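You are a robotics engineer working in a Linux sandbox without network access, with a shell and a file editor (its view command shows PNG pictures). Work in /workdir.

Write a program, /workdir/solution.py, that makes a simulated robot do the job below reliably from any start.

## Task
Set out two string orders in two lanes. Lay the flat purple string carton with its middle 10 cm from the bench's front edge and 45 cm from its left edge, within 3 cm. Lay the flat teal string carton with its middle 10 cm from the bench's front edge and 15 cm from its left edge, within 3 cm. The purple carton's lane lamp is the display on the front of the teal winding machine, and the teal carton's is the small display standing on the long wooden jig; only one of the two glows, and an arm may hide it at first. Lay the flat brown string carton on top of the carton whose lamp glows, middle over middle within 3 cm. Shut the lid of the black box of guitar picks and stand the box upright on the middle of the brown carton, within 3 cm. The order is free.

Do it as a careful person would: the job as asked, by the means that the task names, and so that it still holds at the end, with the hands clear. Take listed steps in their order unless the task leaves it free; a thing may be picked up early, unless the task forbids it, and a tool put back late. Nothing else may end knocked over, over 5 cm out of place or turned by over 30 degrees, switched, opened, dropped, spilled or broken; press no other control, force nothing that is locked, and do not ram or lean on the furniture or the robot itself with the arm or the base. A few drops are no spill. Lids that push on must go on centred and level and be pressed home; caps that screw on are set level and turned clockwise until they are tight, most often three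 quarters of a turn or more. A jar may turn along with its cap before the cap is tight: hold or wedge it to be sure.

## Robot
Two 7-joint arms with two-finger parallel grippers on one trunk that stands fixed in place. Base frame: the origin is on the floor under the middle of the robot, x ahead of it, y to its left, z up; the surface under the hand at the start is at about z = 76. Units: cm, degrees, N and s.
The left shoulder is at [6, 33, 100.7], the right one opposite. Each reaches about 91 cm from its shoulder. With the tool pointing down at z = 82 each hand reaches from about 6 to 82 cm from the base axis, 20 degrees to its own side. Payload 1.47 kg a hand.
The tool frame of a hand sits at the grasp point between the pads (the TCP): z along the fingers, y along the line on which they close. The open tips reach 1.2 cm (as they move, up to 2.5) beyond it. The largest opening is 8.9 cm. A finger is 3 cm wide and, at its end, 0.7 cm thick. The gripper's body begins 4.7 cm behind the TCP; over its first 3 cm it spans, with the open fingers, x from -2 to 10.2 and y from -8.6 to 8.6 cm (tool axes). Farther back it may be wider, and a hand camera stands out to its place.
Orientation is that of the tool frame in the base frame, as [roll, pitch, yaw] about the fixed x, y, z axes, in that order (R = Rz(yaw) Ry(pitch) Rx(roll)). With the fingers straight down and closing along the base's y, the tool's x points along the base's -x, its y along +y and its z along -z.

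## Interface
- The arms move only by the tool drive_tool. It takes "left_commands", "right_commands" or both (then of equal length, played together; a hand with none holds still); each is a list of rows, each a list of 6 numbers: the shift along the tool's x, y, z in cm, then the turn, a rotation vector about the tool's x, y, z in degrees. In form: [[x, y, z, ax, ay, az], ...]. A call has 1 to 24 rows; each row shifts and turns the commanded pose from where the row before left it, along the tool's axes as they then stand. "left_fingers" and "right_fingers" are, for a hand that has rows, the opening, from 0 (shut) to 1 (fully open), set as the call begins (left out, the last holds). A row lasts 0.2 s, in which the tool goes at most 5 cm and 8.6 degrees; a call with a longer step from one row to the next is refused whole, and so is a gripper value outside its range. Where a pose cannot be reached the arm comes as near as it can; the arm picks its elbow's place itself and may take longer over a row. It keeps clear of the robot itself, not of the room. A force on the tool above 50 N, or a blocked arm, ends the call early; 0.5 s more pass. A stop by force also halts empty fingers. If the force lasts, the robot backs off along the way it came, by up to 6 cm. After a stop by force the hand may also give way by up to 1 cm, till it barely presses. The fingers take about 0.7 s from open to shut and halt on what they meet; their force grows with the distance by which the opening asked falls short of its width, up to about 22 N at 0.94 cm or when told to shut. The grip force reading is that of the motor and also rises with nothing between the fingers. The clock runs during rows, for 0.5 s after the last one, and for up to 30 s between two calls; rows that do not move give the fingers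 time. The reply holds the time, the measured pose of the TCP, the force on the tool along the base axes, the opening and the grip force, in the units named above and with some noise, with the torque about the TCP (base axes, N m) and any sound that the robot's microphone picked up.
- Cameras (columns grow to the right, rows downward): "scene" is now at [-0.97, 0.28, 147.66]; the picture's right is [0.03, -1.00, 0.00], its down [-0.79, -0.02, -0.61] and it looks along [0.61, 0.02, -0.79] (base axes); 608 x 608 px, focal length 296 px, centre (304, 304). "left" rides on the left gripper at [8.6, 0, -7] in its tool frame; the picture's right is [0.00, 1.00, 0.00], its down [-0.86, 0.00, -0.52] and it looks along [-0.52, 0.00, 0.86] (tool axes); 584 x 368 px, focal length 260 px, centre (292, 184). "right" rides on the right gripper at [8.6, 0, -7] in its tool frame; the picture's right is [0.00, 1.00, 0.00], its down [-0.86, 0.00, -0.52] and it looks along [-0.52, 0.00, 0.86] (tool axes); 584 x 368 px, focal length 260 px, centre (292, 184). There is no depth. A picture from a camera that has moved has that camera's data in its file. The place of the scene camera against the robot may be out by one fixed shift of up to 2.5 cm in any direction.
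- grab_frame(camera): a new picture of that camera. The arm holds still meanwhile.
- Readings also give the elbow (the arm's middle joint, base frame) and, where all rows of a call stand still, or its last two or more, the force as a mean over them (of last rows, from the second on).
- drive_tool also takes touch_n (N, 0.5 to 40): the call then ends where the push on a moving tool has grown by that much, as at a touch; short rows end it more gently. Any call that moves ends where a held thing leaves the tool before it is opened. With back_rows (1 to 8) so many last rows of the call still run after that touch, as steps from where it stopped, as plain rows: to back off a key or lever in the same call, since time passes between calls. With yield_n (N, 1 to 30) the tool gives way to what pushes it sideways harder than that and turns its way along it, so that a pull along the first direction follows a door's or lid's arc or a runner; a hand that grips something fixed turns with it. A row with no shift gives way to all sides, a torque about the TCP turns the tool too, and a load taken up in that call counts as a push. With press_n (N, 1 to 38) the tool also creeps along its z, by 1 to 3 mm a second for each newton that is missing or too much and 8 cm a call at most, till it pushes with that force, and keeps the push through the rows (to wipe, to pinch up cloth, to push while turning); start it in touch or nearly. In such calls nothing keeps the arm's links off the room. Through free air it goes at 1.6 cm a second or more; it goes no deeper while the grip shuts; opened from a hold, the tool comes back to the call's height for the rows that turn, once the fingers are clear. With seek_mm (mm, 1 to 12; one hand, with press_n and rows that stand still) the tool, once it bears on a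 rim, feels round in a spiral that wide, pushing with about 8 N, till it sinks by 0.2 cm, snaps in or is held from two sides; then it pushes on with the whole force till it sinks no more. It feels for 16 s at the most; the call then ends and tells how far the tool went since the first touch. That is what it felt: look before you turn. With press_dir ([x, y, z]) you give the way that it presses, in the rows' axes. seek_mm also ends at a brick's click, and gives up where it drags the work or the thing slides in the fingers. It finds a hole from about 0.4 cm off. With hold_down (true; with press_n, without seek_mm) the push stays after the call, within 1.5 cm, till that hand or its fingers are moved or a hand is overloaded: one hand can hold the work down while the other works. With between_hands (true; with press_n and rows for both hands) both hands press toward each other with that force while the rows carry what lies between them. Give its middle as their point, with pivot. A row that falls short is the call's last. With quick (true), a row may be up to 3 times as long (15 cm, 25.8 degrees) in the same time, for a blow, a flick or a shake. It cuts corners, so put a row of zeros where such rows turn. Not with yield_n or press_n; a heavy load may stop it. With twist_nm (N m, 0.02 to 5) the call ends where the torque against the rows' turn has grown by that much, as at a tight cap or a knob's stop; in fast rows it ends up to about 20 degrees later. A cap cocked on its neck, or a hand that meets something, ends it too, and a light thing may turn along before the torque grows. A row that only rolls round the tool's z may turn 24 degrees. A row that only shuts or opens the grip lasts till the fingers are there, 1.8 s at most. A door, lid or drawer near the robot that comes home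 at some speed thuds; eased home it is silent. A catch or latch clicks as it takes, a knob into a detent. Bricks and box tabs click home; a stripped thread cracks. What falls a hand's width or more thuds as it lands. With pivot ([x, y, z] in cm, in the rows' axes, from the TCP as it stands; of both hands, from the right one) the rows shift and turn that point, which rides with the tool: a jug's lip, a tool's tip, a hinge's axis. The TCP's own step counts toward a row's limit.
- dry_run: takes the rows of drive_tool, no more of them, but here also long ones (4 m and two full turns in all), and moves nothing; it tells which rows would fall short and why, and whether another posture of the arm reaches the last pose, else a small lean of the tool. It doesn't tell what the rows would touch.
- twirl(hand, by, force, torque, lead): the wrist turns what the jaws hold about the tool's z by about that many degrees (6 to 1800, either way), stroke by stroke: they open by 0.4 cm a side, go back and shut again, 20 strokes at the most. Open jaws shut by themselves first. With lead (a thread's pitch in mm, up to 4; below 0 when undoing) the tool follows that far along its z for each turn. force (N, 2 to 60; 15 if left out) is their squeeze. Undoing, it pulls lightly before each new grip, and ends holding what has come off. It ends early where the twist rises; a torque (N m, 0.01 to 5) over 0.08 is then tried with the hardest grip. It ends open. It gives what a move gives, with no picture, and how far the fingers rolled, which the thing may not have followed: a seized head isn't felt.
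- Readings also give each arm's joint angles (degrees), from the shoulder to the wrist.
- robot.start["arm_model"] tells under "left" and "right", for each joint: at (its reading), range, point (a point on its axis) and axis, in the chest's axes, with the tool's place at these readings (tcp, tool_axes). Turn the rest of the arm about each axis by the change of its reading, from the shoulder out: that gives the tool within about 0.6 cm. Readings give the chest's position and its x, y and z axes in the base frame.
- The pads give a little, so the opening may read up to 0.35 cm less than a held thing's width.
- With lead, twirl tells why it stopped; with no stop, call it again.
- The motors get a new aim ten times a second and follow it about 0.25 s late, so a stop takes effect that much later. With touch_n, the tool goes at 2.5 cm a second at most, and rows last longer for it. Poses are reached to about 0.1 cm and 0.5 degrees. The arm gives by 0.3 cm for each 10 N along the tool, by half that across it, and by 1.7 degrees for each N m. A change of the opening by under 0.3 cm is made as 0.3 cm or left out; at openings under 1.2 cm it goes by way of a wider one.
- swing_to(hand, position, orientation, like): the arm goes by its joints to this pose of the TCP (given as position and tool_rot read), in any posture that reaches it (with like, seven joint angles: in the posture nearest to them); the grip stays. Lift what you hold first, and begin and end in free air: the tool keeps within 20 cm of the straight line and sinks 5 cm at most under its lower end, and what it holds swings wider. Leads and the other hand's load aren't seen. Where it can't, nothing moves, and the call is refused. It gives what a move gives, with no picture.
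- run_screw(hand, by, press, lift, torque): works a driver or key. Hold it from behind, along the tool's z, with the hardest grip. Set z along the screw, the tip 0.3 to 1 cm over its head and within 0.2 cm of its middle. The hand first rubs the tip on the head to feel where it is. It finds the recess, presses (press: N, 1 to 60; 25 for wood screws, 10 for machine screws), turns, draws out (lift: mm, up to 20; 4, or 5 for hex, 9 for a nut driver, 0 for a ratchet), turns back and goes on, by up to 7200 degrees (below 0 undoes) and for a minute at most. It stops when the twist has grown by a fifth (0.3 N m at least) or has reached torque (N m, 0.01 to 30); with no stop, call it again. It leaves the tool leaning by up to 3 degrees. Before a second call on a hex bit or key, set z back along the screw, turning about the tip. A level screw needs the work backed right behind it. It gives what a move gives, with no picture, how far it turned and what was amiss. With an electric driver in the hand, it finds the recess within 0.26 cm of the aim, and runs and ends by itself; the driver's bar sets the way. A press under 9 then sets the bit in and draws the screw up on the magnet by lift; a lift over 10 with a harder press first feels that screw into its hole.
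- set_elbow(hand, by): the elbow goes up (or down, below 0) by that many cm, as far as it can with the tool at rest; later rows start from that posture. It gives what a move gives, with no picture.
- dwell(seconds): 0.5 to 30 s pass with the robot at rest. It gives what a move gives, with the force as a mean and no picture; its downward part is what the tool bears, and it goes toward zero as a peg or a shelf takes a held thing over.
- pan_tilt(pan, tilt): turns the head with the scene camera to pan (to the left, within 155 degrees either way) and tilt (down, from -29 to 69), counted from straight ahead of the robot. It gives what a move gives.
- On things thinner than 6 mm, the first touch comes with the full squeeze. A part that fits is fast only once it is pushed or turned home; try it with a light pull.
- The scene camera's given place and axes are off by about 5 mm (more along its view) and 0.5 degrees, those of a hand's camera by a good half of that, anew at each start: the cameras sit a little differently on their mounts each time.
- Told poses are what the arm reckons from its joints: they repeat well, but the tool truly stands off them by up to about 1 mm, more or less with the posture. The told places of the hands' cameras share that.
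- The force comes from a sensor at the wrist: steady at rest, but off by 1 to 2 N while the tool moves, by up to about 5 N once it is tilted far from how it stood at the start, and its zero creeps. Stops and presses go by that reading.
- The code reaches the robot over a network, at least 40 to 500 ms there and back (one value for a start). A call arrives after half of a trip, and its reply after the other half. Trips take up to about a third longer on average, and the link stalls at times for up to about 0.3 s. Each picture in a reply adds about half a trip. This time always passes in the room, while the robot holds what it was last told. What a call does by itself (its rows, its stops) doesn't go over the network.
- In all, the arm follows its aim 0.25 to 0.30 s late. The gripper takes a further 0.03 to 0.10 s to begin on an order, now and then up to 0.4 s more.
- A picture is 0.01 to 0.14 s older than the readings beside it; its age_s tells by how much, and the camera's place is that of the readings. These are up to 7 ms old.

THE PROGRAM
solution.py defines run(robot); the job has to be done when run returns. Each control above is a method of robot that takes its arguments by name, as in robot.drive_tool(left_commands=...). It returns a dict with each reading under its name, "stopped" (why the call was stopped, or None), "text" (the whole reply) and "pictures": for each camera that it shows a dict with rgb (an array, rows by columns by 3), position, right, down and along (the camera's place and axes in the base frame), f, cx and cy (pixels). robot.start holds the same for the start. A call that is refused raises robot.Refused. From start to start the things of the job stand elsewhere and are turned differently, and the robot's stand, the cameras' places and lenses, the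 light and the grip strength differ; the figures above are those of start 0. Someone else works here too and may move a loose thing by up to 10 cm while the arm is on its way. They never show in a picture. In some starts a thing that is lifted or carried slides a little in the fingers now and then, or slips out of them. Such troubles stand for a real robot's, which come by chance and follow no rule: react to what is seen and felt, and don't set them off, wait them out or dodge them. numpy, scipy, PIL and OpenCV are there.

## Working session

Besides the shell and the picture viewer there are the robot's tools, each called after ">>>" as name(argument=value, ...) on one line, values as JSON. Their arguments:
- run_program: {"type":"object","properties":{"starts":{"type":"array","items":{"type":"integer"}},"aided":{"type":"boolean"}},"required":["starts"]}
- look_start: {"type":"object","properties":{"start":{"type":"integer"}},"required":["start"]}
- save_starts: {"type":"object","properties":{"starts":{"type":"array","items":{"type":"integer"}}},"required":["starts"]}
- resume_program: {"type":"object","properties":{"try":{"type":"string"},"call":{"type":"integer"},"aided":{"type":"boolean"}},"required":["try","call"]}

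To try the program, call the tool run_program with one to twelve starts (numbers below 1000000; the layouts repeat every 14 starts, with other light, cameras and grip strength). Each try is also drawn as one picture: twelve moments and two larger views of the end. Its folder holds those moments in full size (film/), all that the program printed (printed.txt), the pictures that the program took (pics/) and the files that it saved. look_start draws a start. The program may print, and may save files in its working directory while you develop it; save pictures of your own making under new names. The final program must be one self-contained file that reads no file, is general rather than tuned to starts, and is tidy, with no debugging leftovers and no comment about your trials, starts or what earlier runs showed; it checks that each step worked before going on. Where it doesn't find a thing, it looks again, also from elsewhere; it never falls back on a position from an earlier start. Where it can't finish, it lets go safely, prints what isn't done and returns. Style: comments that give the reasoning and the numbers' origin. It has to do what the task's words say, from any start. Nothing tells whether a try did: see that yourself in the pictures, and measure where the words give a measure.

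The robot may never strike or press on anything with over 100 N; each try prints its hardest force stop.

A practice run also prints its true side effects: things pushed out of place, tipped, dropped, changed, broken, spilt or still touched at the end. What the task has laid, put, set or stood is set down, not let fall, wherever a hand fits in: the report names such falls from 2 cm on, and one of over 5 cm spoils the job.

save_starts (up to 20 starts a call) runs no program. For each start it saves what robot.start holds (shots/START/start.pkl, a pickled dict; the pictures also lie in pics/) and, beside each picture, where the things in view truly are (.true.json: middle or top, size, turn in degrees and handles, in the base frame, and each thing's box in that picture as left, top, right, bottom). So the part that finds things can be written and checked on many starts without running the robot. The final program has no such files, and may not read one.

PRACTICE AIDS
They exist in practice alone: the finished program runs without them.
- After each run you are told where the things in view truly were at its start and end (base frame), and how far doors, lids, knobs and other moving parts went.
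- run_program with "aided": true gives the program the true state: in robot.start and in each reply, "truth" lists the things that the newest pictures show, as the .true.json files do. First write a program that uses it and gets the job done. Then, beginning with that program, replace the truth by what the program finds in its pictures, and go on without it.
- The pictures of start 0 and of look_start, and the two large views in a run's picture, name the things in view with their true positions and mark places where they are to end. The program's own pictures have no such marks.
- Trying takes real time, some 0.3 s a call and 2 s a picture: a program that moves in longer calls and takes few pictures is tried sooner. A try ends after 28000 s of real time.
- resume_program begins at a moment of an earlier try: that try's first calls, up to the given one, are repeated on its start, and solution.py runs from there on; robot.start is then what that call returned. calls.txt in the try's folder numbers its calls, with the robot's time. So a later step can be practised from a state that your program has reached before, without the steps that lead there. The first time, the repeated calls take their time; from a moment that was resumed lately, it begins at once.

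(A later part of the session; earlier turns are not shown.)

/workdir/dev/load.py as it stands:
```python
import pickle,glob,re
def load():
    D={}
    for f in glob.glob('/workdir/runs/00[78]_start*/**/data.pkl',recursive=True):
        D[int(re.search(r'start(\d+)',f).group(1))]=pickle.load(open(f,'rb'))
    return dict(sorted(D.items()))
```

View /workdir/tmp/a.png

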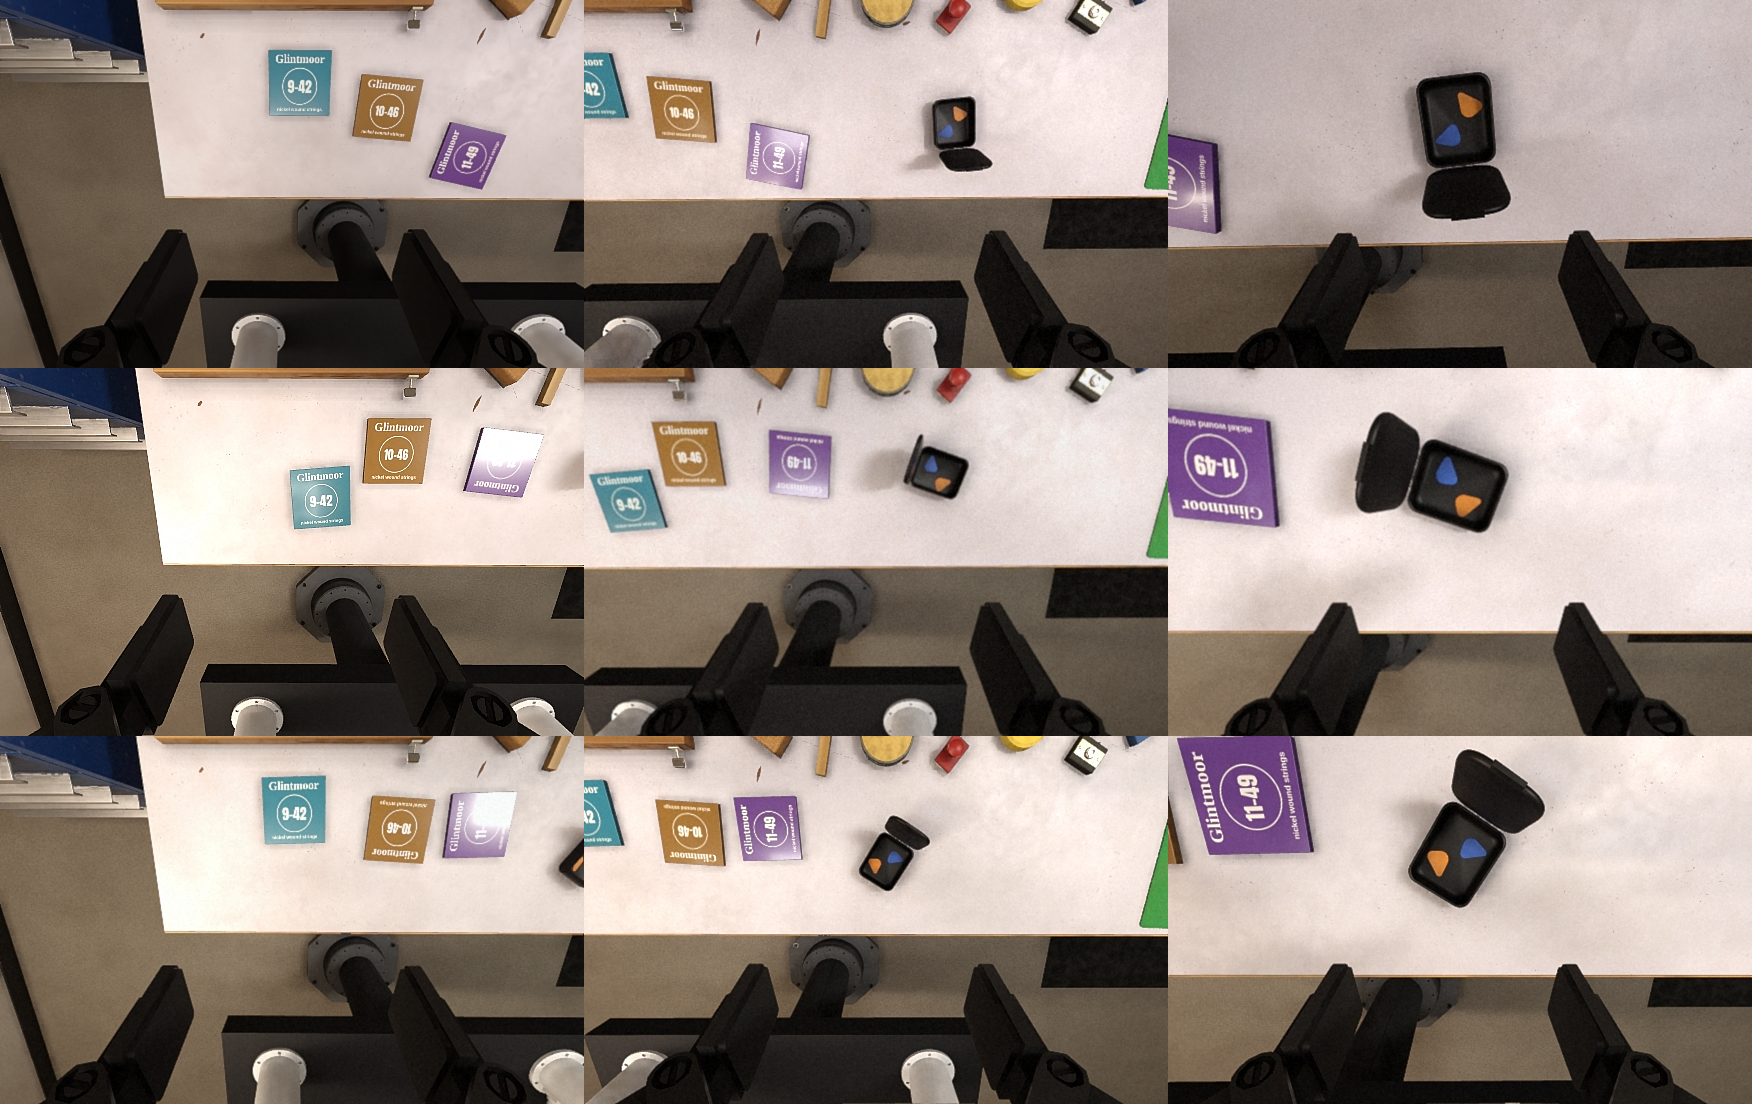

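View /workdir/tmp/b.png

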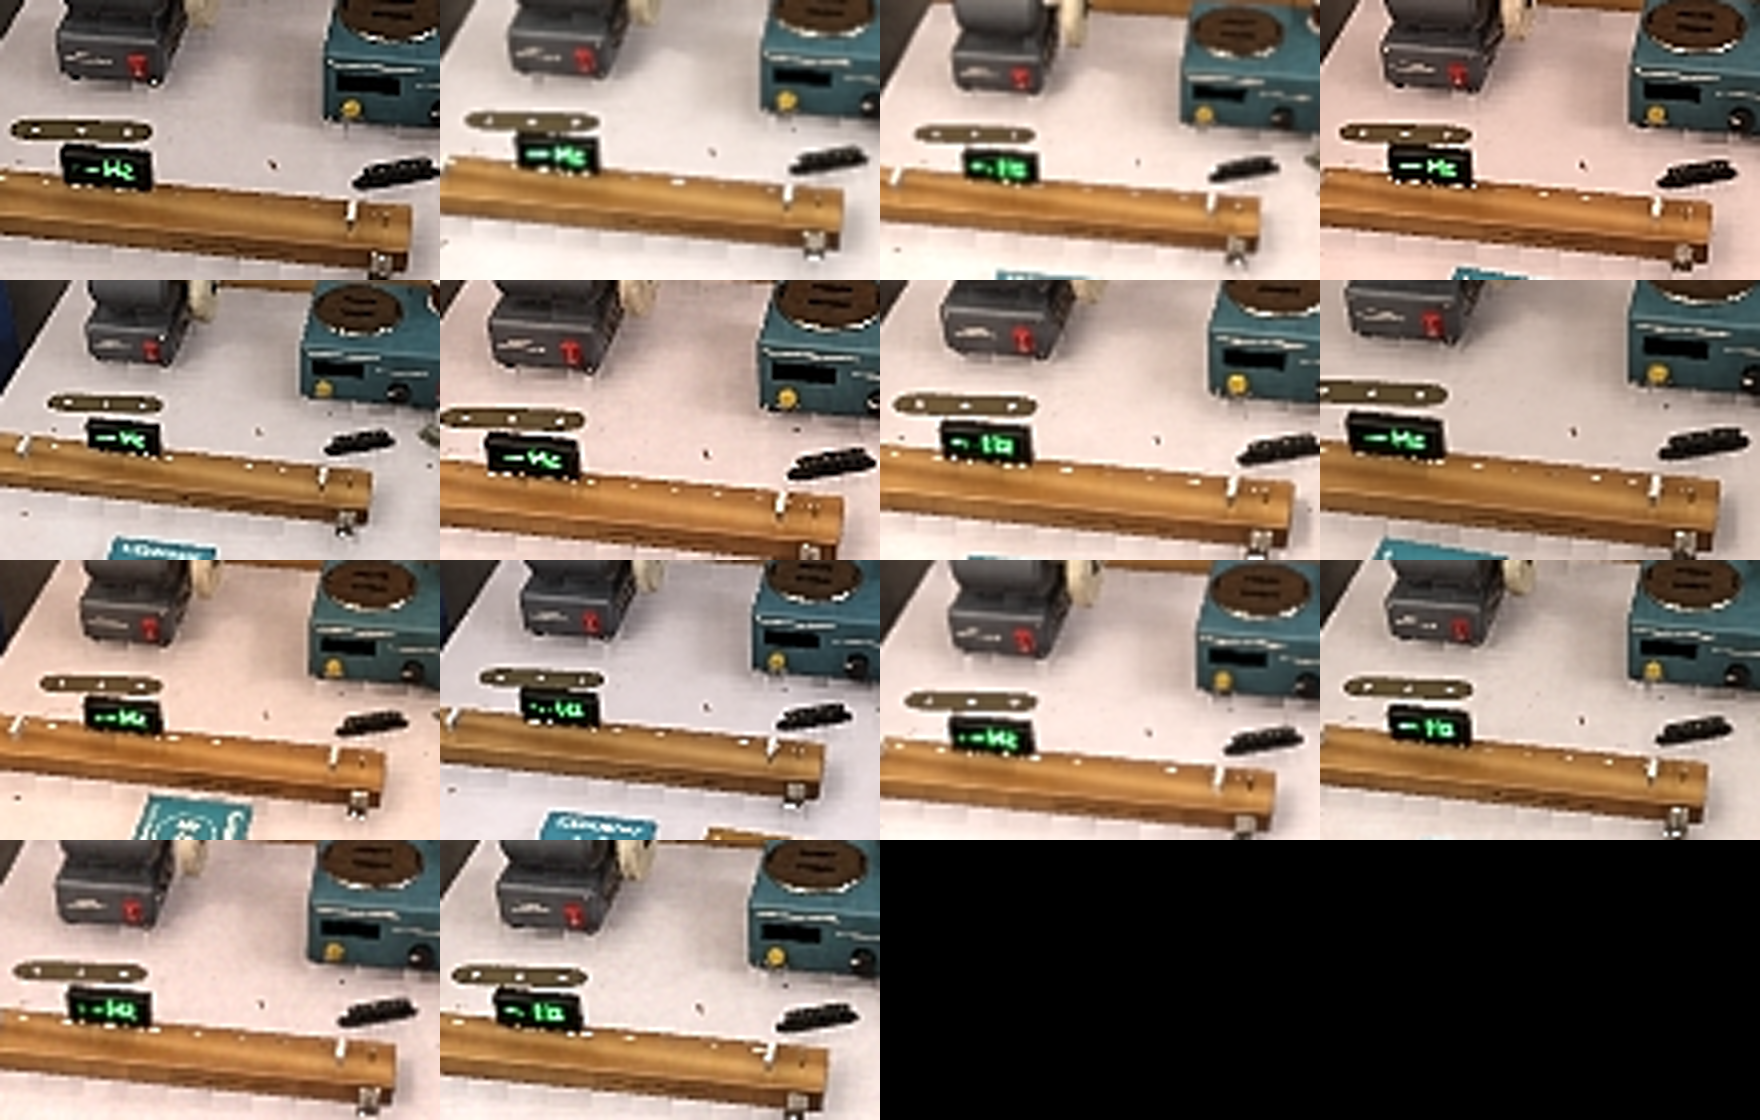

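```bash
cd /workdir/dev; cat > col.py <<'E'
from load import *
import cv2,numpy as np
D=load()
def proj(p,P):
    q=np.asarray(P,float)-p['position']; z=q@p['along']
    return np.stack([p['cx']+p['f']*(q@p['right'])/z,p['cy']+p['f']*(q@p['down'])/z],-1)
def sq(c,yaw,h,z):
    a=np.radians(yaw); R=np.array([[np.cos(a),-np.sin(a)],[np.sin(a),np.cos(a)]])
    return np.c_[np.array([[1,1],[1,-1],[-1,-1],[-1,1]])*h@R.T+c[:2],[z]*4]
for s,d in D.items():
    T={(t['name'],tuple(t.get('centre',t.get('top')))):t for x in d for t in x[3]}
    packs=sorted([t for t in T.values() if t['name']=='string pack'],key=lambda t:-t['centre'][1])
    for i in (1,2):
        p=d[i][2]; im=cv2.GaussianBlur(p['rgb'].astype(np.float32),(0,0),0.8)
        top=im[:205].reshape(-1,3); g=top.min(1); w=np.median(top[g>np.percentile(g,50)],0)
        n=im/w; hsv=cv2.cvtColor(n.astype(np.float32),cv2.COLOR_RGB2HSV)
        line=f'{s} {d[i][1][0]} w{w.round().astype(int)}'
        b=hsv[:195][(n[:195].min(2)>0.7)]; line+=f' benchS {np.percentile(b[:,1],[50,95]).round(2)}'
        for t in packs:
            m=np.zeros(im.shape[:2],np.uint8); cv2.fillConvexPoly(m,proj(p,sq(t['centre'],t['yaw'],4.3,76.8)).round().astype(np.int32),1)
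            v=hsv[m>0]
            if len(v)<800: line+=' |       -       '; continue
            v=v[v[:,1]>=np.percentile(v[:,1],50)]
            line+=' | %3d %.2f %.2f'%tuple(np.median(v,0))
        print(line)
E
python3 col.py
```

```text
14 l w[219 204 199] benchS [0.01 0.03] | 192 0.48 0.72 |  35 0.59 0.68 | 273 0.46 0.64
14 r w[238 221 218] benchS [0.01 0.04] | 190 0.60 0.65 |  36 0.59 0.68 | 269 0.20 0.82
15 l w[253 235 224] benchS [0.02 0.11] | 191 0.38 0.71 |  36 0.56 0.69 | 252 0.13 0.94
15 r w[237 224 220] benchS [0.01 0.04] | 190 0.45 0.68 |  36 0.61 0.68 | 269 0.32 0.68
16 l w[213 198 193] benchS [0.01 0.1 ] | 191 0.49 0.71 |  35 0.58 0.69 | 242 0.11 1.02
16 r w[207 194 187] benchS [0.01 0.03] | 190 0.58 0.67 |  35 0.45 0.75 | 272 0.40 0.63
17 l w[224 215 214] benchS [0.01 0.08] | 192 0.54 0.70 |  35 0.51 0.69 | 226 0.08 1.13
17 r w[228 218 217] benchS [0.01 0.04] | 191 0.61 0.62 |  35 0.63 0.64 | 272 0.48 0.58
18 l w[188 175 170] benchS [0.02 0.1 ] | 191 0.51 0.72 |  35 0.62 0.68 | 245 0.11 1.02
18 r w[238 223 214] benchS [0.01 0.03] | 191 0.58 0.68 |  36 0.63 0.69 | 272 0.40 0.64
19 l w[238 221 219] benchS [0.01 0.03] | 192 0.41 0.69 |  35 0.53 0.69 | 273 0.49 0.61
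19 r w[233 216 220] benchS [0.01 0.03] | 190 0.56 0.65 |  35 0.64 0.67 | 271 0.31 0.72
20 l w[243 227 217] benchS [0.02 0.1 ] | 191 0.49 0.73 |  36 0.57 0.69 | 254 0.16 0.89
20 r w[249 233 224] benchS [0.01 0.03] | 191 0.59 0.70 |  35 0.60 0.69 | 272 0.39 0.63
21 l w[232 218 212] benchS [0.01 0.05] | 191 0.52 0.70 |  35 0.63 0.67 | 273 0.43 0.64
21 r w[208 191 188] benchS [0.01 0.06] | 191 0.58 0.68 |  34 0.33 0.84 | 268 0.17 0.87
22 l w[254 254 254] benchS [0.  0.1] | 188 0.50 0.75 |  34 0.61 0.83 | 282 0.32 0.76
22 r w[209 190 181] benchS [0.01 0.04] | 190 0.60 0.66 |  34 0.40 0.78 | 273 0.37 0.68
23 l w[242 221 214] benchS [0.02 0.08] | 191 0.49 0.72 |  35 0.58 0.69 | 266 0.23 0.81
23 r w[254 235 230] benchS [0.01 0.06] | 190 0.56 0.69 |  35 0.62 0.70 | 267 0.25 0.77
24 l w[212 208 210] benchS [0.01 0.04] | 191 0.44 0.69 |  35 0.62 0.67 | 271 0.38 0.67
24 r w[234 216 209] benchS [0.01 0.06] | 188 0.33 0.69 |  35 0.39 0.78 | 261 0.17 0.90
25 l w[237 218 210] benchS [0.02 0.07] | 191 0.45 0.73 |  35 0.42 0.72 | 274 0.45 0.66
25 r w[225 209 202] benchS [0.01 0.03] | 190 0.60 0.64 |  35 0.64 0.63 | 271 0.23 0.77
26 l w[212 210 216] benchS [0.02 0.09] | 193 0.31 0.81 |  34 0.50 0.68 | 248 0.14 1.02
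26 r w[238 221 228] benchS [0.01 0.04] | 190 0.51 0.66 |  35 0.53 0.70 | 271 0.38 0.66
27 l w[245 231 228] benchS [0.01 0.07] | 191 0.47 0.71 |  35 0.55 0.69 | 246 0.11 1.07
27 r w[255 254 254] benchS [0.01 0.06] |       -        |  33 0.64 0.73 | 278 0.39 0.67
```

```bash
mkdir -p /workdir/src; cd /workdir/src; cat > a_head.py <<'E'
"""Set out two string orders in their lanes, with the pick box on the lit one.

The cartons are wider than the jaws open, so they are slid over the bench under
two fingertips; only the brown one is lifted, between both hands. The program
goes round one loop: look at the bench, do the next thing that is missing, look
again. So a thing that was moved or has slipped is dealt with like any other.

Lengths are in cm, angles in degrees, forces in N, all in the base frame.
"""
import heapq
from typing import NamedTuple

import cv2
import numpy as np
from scipy.optimize import minimize
from scipy.spatial.transform import Rotation

# The job: each lane's distance from the bench's front edge and from its left edge.
LANES = {"purple": (10.0, 45.0), "teal": (10.0, 15.0)}
CARTONS = ("teal", "brown", "purple")

# The things, as measured. The lid is hinged on the upper rim of a short side.
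CARTON, CARTON_HEIGHT = 10.5, 0.8
BOX_WIDTH, BOX_LENGTH, BOX_WALL, LID_THICKNESS = 7.0, 8.5, 2.7, 0.7
BENCH_TRIM = 0.3        # wooden rim round the bench's white top
BENCH_LENGTH = 105.0    # white part of the top, from the left edge to the green mat
STRIP = 30.0            # depth of the clear strip in front of the tools

# The robot, from its description.
HANDS = ("left", "right")
SIDE = {"left": 1.0, "right": -1.0}
SHOULDER = {"left": np.array([6.0, 33.0]), "right": np.array([6.0, -33.0])}
NOMINAL_TOP = 76.0      # the bench's height until it has been felt
CAMERA_AT = np.array([8.6, 0.0, -7.0])
FINGER_WIDTH, FULL_OPENING = 3.0, 8.9
FINGER_ROW = 207        # the fingers never reach above this row of a hand's picture


class Place(NamedTuple):
    """A thing's middle, its turn about the vertical, and how far its lid is open."""
    x: float
    y: float
    yaw: float = 0.0
    lid: float = 0.0

    @property
    def xy(self):
        return np.array([self.x, self.y])


class Bench(NamedTuple):
    """The front left corner of the bench's top, and the direction from front to back."""
    corner: np.ndarray
    yaw: float
    top: float

    def point(self, from_front, from_left):
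        return self.corner + from_front * unit(self.yaw) + from_left * unit(self.yaw - 90)

    def distances(self, xy):
        """How far points lie from the front edge and from the left edge."""
        return (xy - self.corner) @ unit(self.yaw), (xy - self.corner) @ unit(self.yaw - 90)


class CannotFinish(Exception):
    """Raised with the reason why the job has to be left."""


def unit(angle):
    return np.array([np.cos(np.radians(angle)), np.sin(np.radians(angle))])


def bearing(vector):
    return np.degrees(np.arctan2(vector[1], vector[0]))


def wrap(angle, period):
    """The angle nearest to zero that is the same up to whole periods."""
    return (angle + period / 2) % period - period / 2


def turned(xy, angle):
    c, s = unit(angle)
    return np.asarray(xy) @ np.array([[c, s], [-s, c]])


def at_height(xy, z):
    xy = np.asarray(xy, float)
    return np.concatenate([xy, np.full(xy.shape[:-1] + (1,), z)], axis=-1)


def apart(a, b):
    return np.linalg.norm(np.subtract(a[:2], b[:2]))


def ramp(value, zero, one):
    return np.clip((value - zero) / (one - zero), 0, 1).astype(np.float32)


def grid(x_range, y_range, cell):
    xs, ys = np.arange(*x_range, cell), np.arange(*y_range, cell)
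    return np.stack(np.meshgrid(xs, ys, indexing="ij"), axis=-1)


def blobs(mask):
    """The connected parts of a mask, the largest first."""
    count, labels, stats, _ = cv2.connectedComponentsWithStats(mask.astype(np.uint8))
    return (labels == i for i in sorted(range(1, count), key=lambda i: -stats[i, cv2.CC_STAT_AREA]))


def climb(score, start, steps):
    """The best values near start, and their score; steps are the first moves tried."""
    steps = np.array(steps, float)
    simplex = np.vstack([np.zeros(len(steps)), np.eye(len(steps))])
    best = minimize(lambda move: -score(start + move * steps), simplex[0], method="Nelder-Mead",
                    options={"initial_simplex": simplex, "xatol": 0.03, "fatol": 1e-3})
    return start + best.x * steps, -best.fun


E
cat > b_vision.py <<'E'
# ---------------------------------------------------------------- seeing

# Hue range, and the saturations between which a colour comes to count in full. With the
# bench taken as white the cartons read 190, 35 and 272 degrees at a saturation of 0.4 to
# 0.6. Glare on their gloss pales them and turns the purple bluish, hence the low limits.
TINTS = {"teal": (170, 212, 0.12, 0.26), "brown": (20, 52, 0.16, 0.32), "purple": (240, 305, 0.08, 0.20)}


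class View:
    """A picture with its camera, in colours relative to the bench's white."""

    def __init__(self, picture, top, from_hand=True):
        self.eye = np.array(picture["position"], float)
        self.axes = np.array([picture[axis] for axis in ("right", "down", "along")], float)
        self.focal, self.centre = picture["f"], np.array([picture["cx"], picture["cy"]])
        rgb = cv2.GaussianBlur(picture["rgb"].astype(np.float32), (0, 0), 0.8)
        rgb = rgb[:FINGER_ROW] if from_hand else rgb
        pixels = grid((0, rgb.shape[0]), (0, rgb.shape[1]), 1)[..., ::-1]
        self.rays = at_height((pixels + 0.5 - self.centre) / self.focal, 1.0) @ self.axes
        # What lies within the arms' reach at the bench's height is mostly its white top.
        ground = self.ground(top)
        near = rgb[(np.abs(ground[..., 0] - 60) < 25) & (np.abs(ground[..., 1]) < 55)]
        level = near.min(axis=1)
        low, high = np.percentile(level, [55, 85])
        white = np.median(near[(level >= low) & (level <= high)], axis=0)
        self.hue, self.saturation, self.value = cv2.split(cv2.cvtColor(rgb / white, cv2.COLOR_RGB2HSV))

    def ground(self, z):
        """Where each pixel's ray comes down to the height z."""
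        length = (z - self.eye[2]) / np.minimum(self.rays[..., 2:], -1e-3)
        return self.eye[:2] + length * self.rays[..., :2]

    def pixels(self, points):
        local = (points - self.eye) @ self.axes.T
        return self.centre - 0.5 + self.focal * local[..., :2] / np.maximum(local[..., 2:], 1e-3)

    def sample(self, image, xy, z, outside):
        """An image's values at a two-dimensional array of points at the height z."""
        where = self.pixels(at_height(xy, z)).astype(np.float32)
        return cv2.remap(image.astype(np.float32), where, None, cv2.INTER_LINEAR,
                         borderMode=cv2.BORDER_CONSTANT, borderValue=outside)

    def hued(self, low, high):
        return (self.hue - low) % 360 < (high - low) % 360

    def tint(self, colour):
        """How surely each pixel has a carton's colour. The floor is brownish too, but darker."""
        low, high, pale, full = TINTS[colour]
        bright = ramp(self.value, 0.48, 0.56) if colour == "brown" else ramp(self.value, 0.3, 0.45)
        return self.hued(low, high) * ramp(self.saturation, pale, full) * bright

    def white(self):
        return (self.value > 0.6) & (self.saturation < 0.2)

    def black(self):
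        """How surely each pixel is black; shadows on the bench keep half of its brightness."""
        return ramp(self.value, 0.46, 0.30)

    def on_bench(self, bench):
        from_front, from_left = bench.distances(self.ground(bench.top))
        return (from_front > 0.5) & (from_left > 0.5) & (from_left < BENCH_LENGTH)


def find_bench(view, top):
    """The bench, from where its white top ends at the front and on the left; or None."""
    cell = 0.1
    points = grid((22, 85), (-25, 80), cell)
    white = view.sample(view.white(), points, top, 0) > 0.5
    seen = view.sample(np.ones_like(view.value), points, top, 0) > 0.99
    sheet = next(blobs(cv2.morphologyEx(white.astype(np.uint8), cv2.MORPH_OPEN, np.ones((15, 15)))), None)
    if sheet is None:
        return None
    # The first white point of each column is on the front edge, unless a thing lies there.
    columns = np.flatnonzero(sheet.any(axis=0))
    rows = sheet[:, columns].argmax(axis=0)
    edge = points[rows, columns][seen[np.maximum(rows - 5, 0), columns] & (rows > 5)]
    if len(edge) < 30 / cell:
        return None
    lag = len(edge) // 3
    yaw = np.median(bearing((edge[lag:] - edge[:-lag]).T)) - 90
    front = np.median(edge @ unit(yaw))
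    # The left edge is taken near the corner; farther back, bright drawer handles adjoin it.
    rows = np.flatnonzero(sheet.any(axis=1))
    columns = sheet.shape[1] - 1 - sheet[rows, ::-1].argmax(axis=1)
    edge = points[rows, columns][seen[rows, np.minimum(columns + 5, sheet.shape[1] - 1)]]
    edge = edge[np.abs(edge @ unit(yaw) - front - 10) < 8]
    if len(edge) < 8 / cell:
        return None
    left = np.median(edge @ unit(yaw + 90))
    return Bench((front - BENCH_TRIM) * unit(yaw) + (left + BENCH_TRIM) * unit(yaw + 90), yaw, top)


def square_templates(cell):
    """For turns in steps of 6 degrees: the mean over a carton less that over a rim round it."""
    offsets = grid((-36 * cell, 36.5 * cell), (-36 * cell, 36.5 * cell), cell)
    for yaw in range(-42, 48, 6):
        distance = np.abs(turned(offsets, -yaw)).max(axis=-1) - CARTON / 2
        inside, rim = distance < 0, (distance > 0.3) & (distance < 1.8)
        yield yaw, (inside / inside.sum() - rim / rim.sum()).astype(np.float32)


def find_carton(view, bench, colour, z):
    """A carton with its top at the height z: its place, and the share of its outline that shows."""
    cell = 0.3
    tint = view.tint(colour)
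    points = grid(bench.corner[0] + np.array([-12, STRIP + 12]), bench.corner[1] + np.array([-BENCH_LENGTH, 8]), cell)
    flat = cv2.morphologyEx(view.sample(tint, points, z, 0), cv2.MORPH_CLOSE, np.ones((5, 5)))  # fills the print
    # What the black box covers speaks neither for nor against the carton.
    flat = np.maximum(flat, 0.5 * view.sample(view.black() * view.on_bench(bench), points, z, 0))
    from_front, from_left = bench.distances(points)
    allowed = (from_front > 0) & (from_front < STRIP) & (from_left > 0)
    best, start = -1, None
    for yaw, template in square_templates(cell):
        match = cv2.filter2D(flat, -1, template, borderType=cv2.BORDER_CONSTANT) * allowed
        if match.max() > best:
            best, start = match.max(), np.array([*points.reshape(-1, 2)[match.argmax()], yaw])

    # Then the outline is drawn onto the colour's sharp edges, which glare does not shift.
    def ring(distance):
        side = np.stack([np.full(20, CARTON / 2 + distance), np.linspace(-4.6, 4.6, 20)], axis=-1)
        return np.concatenate([turned(side, angle) for angle in (0, 90, 180, 270)])

    rings = np.array([ring(distance) for distance in (-0.5, -0.3, -0.1, 0.1, 0.3, 0.5)])

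    def across_edges(place):
        return view.sample(tint, place[:2] + turned(rings, place[2]), z, 0)

    place, _ = climb(lambda p: np.mean(across_edges(p)[:3] - across_edges(p)[3:]), start, (0.4, 0.4, 3))
    values = across_edges(place)
    shown = np.mean(values[:2].max(axis=0) - values[-1] > 0.35)
    return Place(*place[:2], wrap(place[2], 90)), shown


def find_beneath(views, colour, upper, z):
    """The place of a carton that another one covers, from how far it sticks out."""
    offsets = grid((-16, 16.1), (-16, 16.1), 0.2)
    shifts = []
    for view in views:
        tint = view.sample(view.tint(colour), upper.xy + turned(offsets, upper.yaw), z, 0) > 0.5
        visible = offsets[cv2.morphologyEx(tint.astype(np.uint8), cv2.MORPH_OPEN, np.ones((3, 3))) > 0]
        low, high = (visible.min(axis=0), visible.max(axis=0)) if len(visible) else (np.zeros(2), np.zeros(2))
        shifts.append(np.maximum(high - CARTON / 2, 0) + np.minimum(low + CARTON / 2, 0))
    return Place(*(upper.xy + turned(max(shifts, key=np.linalg.norm), upper.yaw)), upper.yaw)


def box_solids(place, foot):
    """Corner points of the box's body and of its lid; place.yaw points to the hinge."""
    radius = 1.2
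    half = np.array([BOX_LENGTH, BOX_WIDTH]) / 2
    outline = np.array([np.sign(unit(quarter + 45)) * (half - radius) + radius * unit(quarter + angle)
                        for quarter in (0, 90, 180, 270) for angle in (0, 30, 60, 90)])
    body = np.vstack([at_height(outline, 0), at_height(outline, BOX_WALL)])
    lid = np.vstack([at_height(outline, BOX_WALL), at_height(outline, BOX_WALL + LID_THICKNESS)])
    hinge = np.array([BOX_LENGTH / 2, BOX_WALL])
    lid[:, ::2] = hinge + turned(lid[:, ::2] - hinge, -place.lid)
    return [np.column_stack([place.xy + turned(solid[:, :2], place.yaw), foot + solid[:, 2]]) for solid in (body, lid)]


def find_box(view, bench, foot, lid=None):
    """The box standing at the height foot: its place and how well its silhouette fits (0 to 1).

    The lid's angle is fitted as well, unless it is given.
    """
    known = view.on_bench(bench)
    black = view.black() * known
    # Bridge the gap at the hinge, and fill in the coloured picks.
    solid = cv2.morphologyEx((black > 0.5).astype(np.uint8), cv2.MORPH_CLOSE, np.ones((3, 3)))
    cv2.drawContours(solid, cv2.findContours(solid, cv2.RETR_EXTERNAL, cv2.CHAIN_APPROX_SIMPLE)[0], -1, 1, -1)
    black = np.maximum(black, cv2.erode(solid, np.ones((5, 5))))
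    ground = view.ground(foot + BOX_WALL)
    pixel_area = np.abs(np.linalg.det(np.stack(np.gradient(ground, axis=(0, 1)), axis=-1)))
    result = None, 0.0
    for blob in blobs(solid):
        if blob.sum() < 200:
            break
        middle = ground[blob].mean(axis=0)
        if pixel_area[blob].sum() > 0.7 * BOX_WIDTH * BOX_LENGTH and bench.distances(middle)[0] < STRIP:
            near = cv2.dilate(blob.astype(np.uint8), np.ones((7, 7)))
            result = max(result, fit_box(view, black * near, known, middle, foot, lid), key=lambda fit: fit[1])
    return result


def fit_box(view, black, known, middle, foot, lid):
    """Match the box's silhouette to the black pixels round middle, by overlap over union."""
    left, top, width, height = cv2.boundingRect((black > 0).astype(np.uint8))
    left, top = max(left - 25, 0), max(top - 25, 0)
    window = np.s_[top:top + height + 50, left:left + width + 50]
    # Three times the resolution makes the score smooth enough to climb.
    black, known = (cv2.resize(image[window].astype(np.float32), None, fx=3, fy=3) for image in (black, known))

    def overlap(values):
        place = Place(*values[:3], np.clip(values[3], 0, 115) if lid is None else lid)
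        drawn = np.zeros(black.shape, np.uint8)
        for solid in box_solids(place, foot):
            corners = (view.pixels(solid) - (left, top)) * 3 + 1
            cv2.fillConvexPoly(drawn, cv2.convexHull(np.round(corners * 16).astype(np.int32)), 1, shift=4)
        both = black[drawn > 0].sum()
        return both / (known[drawn > 0].sum() + black.sum() - both)

    guesses = []
    for angle in (0, 50, 100) if lid is None else (lid,):
        for yaw in range(0, 360, 15):
            # Shift the guess so that the silhouette, not the body, is centred on the blob.
            points = np.vstack(box_solids(Place(*middle, yaw, angle), foot))
            spread = (view.eye[2] - foot - BOX_WALL) / (view.eye[2] - points[:, 2:])
            seen_at = (view.eye[:2] + (points[:, :2] - view.eye[:2]) * spread).mean(axis=0)
            guesses.append(np.array([*(2 * middle - seen_at), yaw, angle]))
    guesses.sort(key=overlap, reverse=True)
    values, score = max((climb(overlap, guess, (0.6, 0.6, 6, 8)) for guess in guesses[:5]), key=lambda fit: fit[1])
    return Place(*values[:3], np.clip(values[3], 0, 115) if lid is None else lid), score


def read_lamps(view, bench):
    """Whether each lane's lamp is seen to glow; None if the jig or the winder is not in view."""
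    ground = view.ground(bench.top + 3)
    from_front, from_left = bench.distances(ground)
    zone = (from_front > STRIP) & (from_front < 72) & (from_left > 0) & (from_left < 62)
    teal = zone & view.hued(170, 215) & (view.saturation > 0.3) & (view.value > 0.12)
    winder = next(blobs(teal), None)
    wood = next(blobs(zone & (from_front < 50) & view.hued(20, 52) & (view.saturation > 0.35)), None)
    if winder is None or wood is None or np.ptp(from_left[winder]) < 12 or np.ptp(from_left[wood]) < 35:
        return None
    vivid = zone & (view.saturation > 0.4) & (view.value > 0.4)
    left, top, width, height = cv2.boundingRect(winder.astype(np.uint8))
    # The jig's figures are green, and nothing else on this part of the bench is.
    on_jig = vivid & view.hued(90, 160)
    on_jig[top:top + height, left:left + width] = False
    # The winder's display is in the lower left quarter of its outline. Any vivid colour
    # counts there but the teal of its case and the yellow of the button below it.
    face = np.s_[top + height // 2:top + height, left:left + width // 2]
    on_winder = (vivid & ~view.hued(165, 220) & ~view.hued(20, 75))[face]
    return {"teal": on_jig.sum() >= 4, "purple": on_winder.sum() >= 4}


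E
cd ../dev; cat > tv.py <<'E'
import sys,time
exec(open('/workdir/src/a_head.py').read()+open('/workdir/src/b_vision.py').read())
from load import *
D=load()
for s,d in D.items():
    T={(t['name'],tuple(t.get('centre',t.get('top')))):t for x in d for t in x[3]}
    packs=sorted([t for t in T.values() if t['name']=='string pack'],key=lambda t:-t['centre'][1])
    b=[t for t in T.values() if t['name']=='workbench'][0]; c=np.array([b['top'][0]-38.4,b['top'][1]+62.5])
    box=[t for t in T.values() if t['name']=='pick box'][0]
    t0=time.time()
    V=[View(x[2],76,x[1]!='scene') for x in d]
    b0=find_bench(V[0],76); b1=find_bench(V[1],76)
    print(s,'scene',(b0.corner-c).round(1),round(b0.yaw,1),'hand',(b1.corner-c).round(1),round(b1.yaw,1),{k:int(v) for k,v in read_lamps(V[0],b0).items()})
    for col,t in zip(CARTONS,packs):
        line='   %6s'%col
        for v in V[1:4]:
            p,q=find_carton(v,b1,col,76.8); e=p.xy-t['centre'][:2]
            line+=' | %5.1f %5.1f %3.0f q%.2f'%(*e,wrap(p.yaw-t['yaw'],90),q)
        print(line)
    line='      box'
    for v in (V[1],V[2],V[4]):
        p,q=find_box(v,b1,76)
        line+=' | %5.1f %5.1f %3.0f l%3.0f q%.2f'%(*(p.xy-box['centre'][:2]),wrap(p.yaw-box['yaw']-90,360),p.lid,q) if p else ' | none'
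    print(line,' t%.1f'%(time.time()-t0))
E
python3 tv.py
```

```text
14 scene [0.5 0.4] 0.2 hand [0.3 0.2] 0.0 {'teal': 1, 'purple': 0}
     teal |   0.4  -0.1   0 q1.00 |  -0.6  -2.8   0 q0.35 |   0.2  -0.2   0 q1.00
    brown |   0.4  -0.0   0 q1.00 |  -0.5   0.5   1 q1.00 |   0.2  -0.2   0 q0.95
   purple |   0.4  -0.0  -1 q1.00 |  -0.4   0.3   0 q0.75 |   0.2  -0.2  -0 q1.00
      box | none |  -0.4   0.4  -2 l 96 q0.91 |  -0.4   0.1   1 l107 q0.97  t1.8
15 scene [1.5 0.6] 0.0 hand [0.2 0.3] -0.2 {'teal': 1, 'purple': 0}
     teal |   0.1   0.1  -1 q1.00 |  -0.2   0.0  -1 q1.00 |   1.3  -0.7  44 q0.07
    brown |  -0.0   0.4   0 q1.00 |  -0.2   0.1   0 q1.00 |   0.2   0.2  -0 q0.97
   purple |  -0.0   0.5   0 q0.50 |  -0.3   0.1  -0 q0.74 |   0.2   0.4  -0 q0.68
      box | none |  -0.3   0.5  -2 l 96 q0.92 |  -0.3   0.3   1 l 97 q0.93  t1.6
16 scene [-0.7  0.7] 0.7 hand [-0.3  0.7] 0.2 {'teal': 1, 'purple': 0}
     teal |   0.1   0.1  -0 q1.00 |  -0.1  -3.4  -0 q0.38 |   0.0  -0.0   1 q0.60
    brown |   0.0   0.3   1 q1.00 |  -0.0  -0.3   1 q1.00 |   0.0  -0.0   0 q0.88
   purple |   0.1   0.4   1 q0.54 |  -0.0  -0.2  -0 q1.00 |  -5.8   1.1 -37 q0.05
      box | none |  -0.3  -0.2   2 l115 q0.95 |  -0.1  -0.0   0 l106 q0.97  t1.6
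17 scene [0.8 0.7] 0.0 hand [-0.5  0.4] 0.2 {'teal': 1, 'purple': 0}
     teal |  -0.5   0.4   0 q1.00 |  -0.3  -1.1  -1 q0.70 |  -0.2  -0.1   0 q0.78
    brown |  -0.3   0.7   1 q1.00 |  -0.3  -0.8  -0 q1.00 |   0.0   0.5   0 q0.96
   purple |  -0.5   1.0  -0 q0.55 |  -0.2  -0.7   1 q1.00 |   0.1   0.7   1 q0.50
      box | none |  -0.4   0.1   0 l  0 q0.87 |  -0.3  -0.1   2 l 96 q0.95  t1.6
18 scene [1.  1.9] -0.4 hand [-0.3 -0.1] 0.2 {'teal': 1, 'purple': 0}
     teal |  -0.2  -0.1   0 q1.00 |   0.0  -3.6  -0 q0.36 |  -0.3  -0.4   1 q0.71
    brown |  -0.1   0.1  -0 q1.00 |   0.0  -0.1  -0 q1.00 |  -0.1   0.1  -0 q0.97
   purple |  -0.0   0.2   0 q0.57 |  -0.0  -0.1  -0 q1.00 |  -1.0   0.3  -0 q0.40
      box | none |  -0.2  -0.3   4 l 98 q0.93 |  -0.1  -0.1   0 l 99 q0.95  t1.7
19 scene [-0.4  1.1] 0.0 hand [-0.3  0.7] 0.6 {'teal': 1, 'purple': 0}
     teal |   0.1   0.5   0 q1.00 |  -0.7  -0.4   0 q1.00 |   3.3  -1.6  38 q0.15
    brown |   0.1   0.8   0 q1.00 |  -0.7  -0.2   0 q1.00 |   0.1   0.3   0 q0.95
   purple |   0.3   1.0  -0 q1.00 |  -0.6  -0.1   0 q1.00 |   4.9  -0.9 -33 q0.15
      box | none |  -0.6  -0.1 -180 l  0 q0.93 |  -0.8  -0.1 -179 l  0 q0.89  t1.5
20 scene [1.5 0.1] 0.0 hand [0.  0.2] 0.0 {'teal': 1, 'purple': 0}
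     teal |   0.1  -0.2  -1 q1.00 |  -0.1   0.1  -2 q0.49 |   0.1  -0.3  -0 q0.88
    brown |   0.0  -0.1  -0 q1.00 |  -0.3   0.3  -1 q1.00 |   0.1  -0.1  -0 q0.94
   purple |   0.0  -0.1  -0 q0.65 |  -0.4   0.3  -1 q0.89 |   0.1  -0.1  -1 q0.70
      box | none |  -0.3   0.5   0 l 97 q0.92 |  -0.1   0.2  -0 l 96 q0.91  t1.7
21 scene [1.5 3. ] -0.2 hand [0.2 0. ] 0.0 {'teal': 1, 'purple': 0}
     teal |  -0.3   0.0  -1 q1.00 |   0.4  -4.0  29 q0.10 |  -6.1   0.3 -33 q0.24
    brown |   0.1   0.5  -0 q1.00 |   0.1  -0.2   1 q0.64 |  -0.1   0.2  -0 q0.91
   purple |   0.0   1.0  -0 q1.00 |   0.1  -0.0   0 q0.69 |  -2.1   0.6  -0 q0.20
      box | none |  -0.3   0.7 -179 l  0 q0.81 |  -0.2   0.2   0 l 96 q0.92  t1.5
22 scene [1.4 1.3] -0.2 hand [0. 0.] -0.2 {'teal': 1, 'purple': 0}
     teal |  -0.3  -0.3   1 q1.00 |   0.2  -0.3   1 q0.62 |  -4.0  -1.7 -25 q0.34
    brown |  -0.2   0.0   0 q1.00 |   0.2  -0.2   1 q1.00 |  -0.3  -0.1   0 q0.93
   purple |  -0.2   0.2  -0 q0.81 |   0.2   0.1  -0 q0.86 |  -6.9   3.2 -23 q0.10
      box | none |   0.1   0.1   4 l 97 q0.89 |   0.2  -0.2   0 l 96 q0.92  t1.7
23 scene [2.4 1.4] -0.6 hand [-0.6  0. ] 0.0 {'teal': 1, 'purple': 0}
     teal |  -0.6  -0.2   0 q1.00 |  -0.2  -3.6  -1 q0.40 |  -0.6  -0.3   1 q0.64
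    brown |  -0.6  -0.1   0 q1.00 |  -0.2  -0.2   1 q1.00 |  -0.6  -0.1   0 q0.97
   purple |  -0.5   0.0   0 q0.62 |  -0.1  -0.0   0 q0.71 |  -0.4   1.2   1 q0.65
      box |  -0.4  -0.6 180 l  0 q0.90 |   0.3   0.3  -1 l 97 q0.92 |   0.3   0.4   1 l 96 q0.91  t1.9
24 scene [-0.6 -0.3] 0.4 hand [-0.2  0.4] 0.2 {'teal': 1, 'purple': 0}
     teal |   0.1   0.2   0 q1.00 |   0.4  -1.0   1 q0.80 |   2.2   0.0  44 q0.15
    brown |   0.1   0.4   0 q1.00 |   0.4  -0.9   1 q0.89 |   0.0   0.3   0 q0.91
   purple |   0.0   0.6   0 q1.00 |   0.3  -0.8   0 q0.91 |  -0.0   0.4  -0 q0.60
      box | none |   0.1  -0.7  -3 l 97 q0.91 |   0.1  -0.7   0 l107 q0.97  t1.6
25 scene [0.2 1.4] -0.2 hand [0.2 0.2] -0.2 {'teal': 1, 'purple': 0}
     teal |   0.2  -0.3  -0 q1.00 |  -0.4  -1.3  25 q0.20 |   1.9  -1.4  26 q0.16
    brown |   0.0  -0.0  -1 q0.81 |   0.4   0.5  -0 q1.00 |   0.1  -0.2  -1 q0.97
   purple |   0.1   0.2  -0 q1.00 |   0.2   0.1   0 q0.72 |   0.2   0.1  -1 q0.35
      box | none |   0.5  -0.1   2 l 99 q0.92 |   0.4  -0.0  -0 l101 q0.94  t1.7
26 scene [0.4 1. ] 0.2 hand [-0.1  0.6] 0.0 {'teal': 1, 'purple': 0}
     teal |   0.0   0.3  -0 q0.88 |   0.2  -0.1  -0 q0.56 |   2.4   0.3  42 q0.14
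    brown |  -0.1   0.5   0 q0.90 |   0.2  -0.0   1 q1.00 |   0.1   0.3   0 q0.70
   purple |   0.0   0.7   0 q0.60 |   0.2  -0.0  -0 q1.00 |   0.1   0.3  -0 q0.57
      box |  -0.1  -0.1   5 l 94 q0.90 |   0.4  -0.3   2 l  0 q0.91 |   0.2  -0.1  -0 l 97 q0.93  t2.0
27 scene [-0.1  1.3] 0.2 hand [ 0.2 -0.2] 0.0 {'teal': 1, 'purple': 0}
     teal |   0.0  -0.3  -0 q0.99 | -12.4 -74.7   7 q0.00 |   0.6  -2.2  43 q0.12
    brown |   0.2   0.1   0 q1.00 |  -0.0   0.3   0 q1.00 |   0.1  -0.1  -2 q0.94
   purple |   0.2   0.4   1 q0.56 |   0.1   0.2  -0 q1.00 |   0.3   0.1  -0 q0.69
      box | none |   0.3   0.5 -179 l  0 q0.87 |   0.0   0.3   0 l 98 q0.94  t1.7
```

```bash
cd /workdir/dev; cat > tb.py <<'E'
exec(open('/workdir/src/a_head.py').read()+open('/workdir/src/b_vision.py').read())
from load import *
D=load(); out=[]
for s,i in ((19,2),(19,4),(17,2),(21,2),(27,2),(20,4),(14,4),(15,4)):
    d=D[s]; T={(t['name'],tuple(t.get('centre',t.get('top')))):t for x in d for t in x[3]}
    box=[t for t in T.values() if t['name']=='pick box'][0]
    v=View(d[i][2],76); P=Place(*box['centre'][:2],box['yaw']+90,100)
    c=v.pixels(np.vstack(box_solids(P,76))).mean(0).round().astype(int); r=50 if i==2 else 90
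    im=np.pad(d[i][2]['rgb'],((100,100),(100,100),(0,0)))[c[1]-r+100:c[1]+r+100,c[0]-r+100:c[0]+r+100]; k=400/(2*r)
    im=cv2.resize((255*(im/255.)**0.7).astype(np.uint8),(400,400),interpolation=cv2.INTER_CUBIC)
    for so in box_solids(P,76):
        cv2.polylines(im,[cv2.convexHull(((v.pixels(so)-c+r+0.5)*k).astype(np.int32))],True,(255,0,0),1)
    out.append(im)
cv2.imwrite('../tmp/a.png',np.vstack([np.hstack(out[:4]),np.hstack(out[4:])])[...,::-1])
E
python3 tb.py
```

```text
(no output)
```

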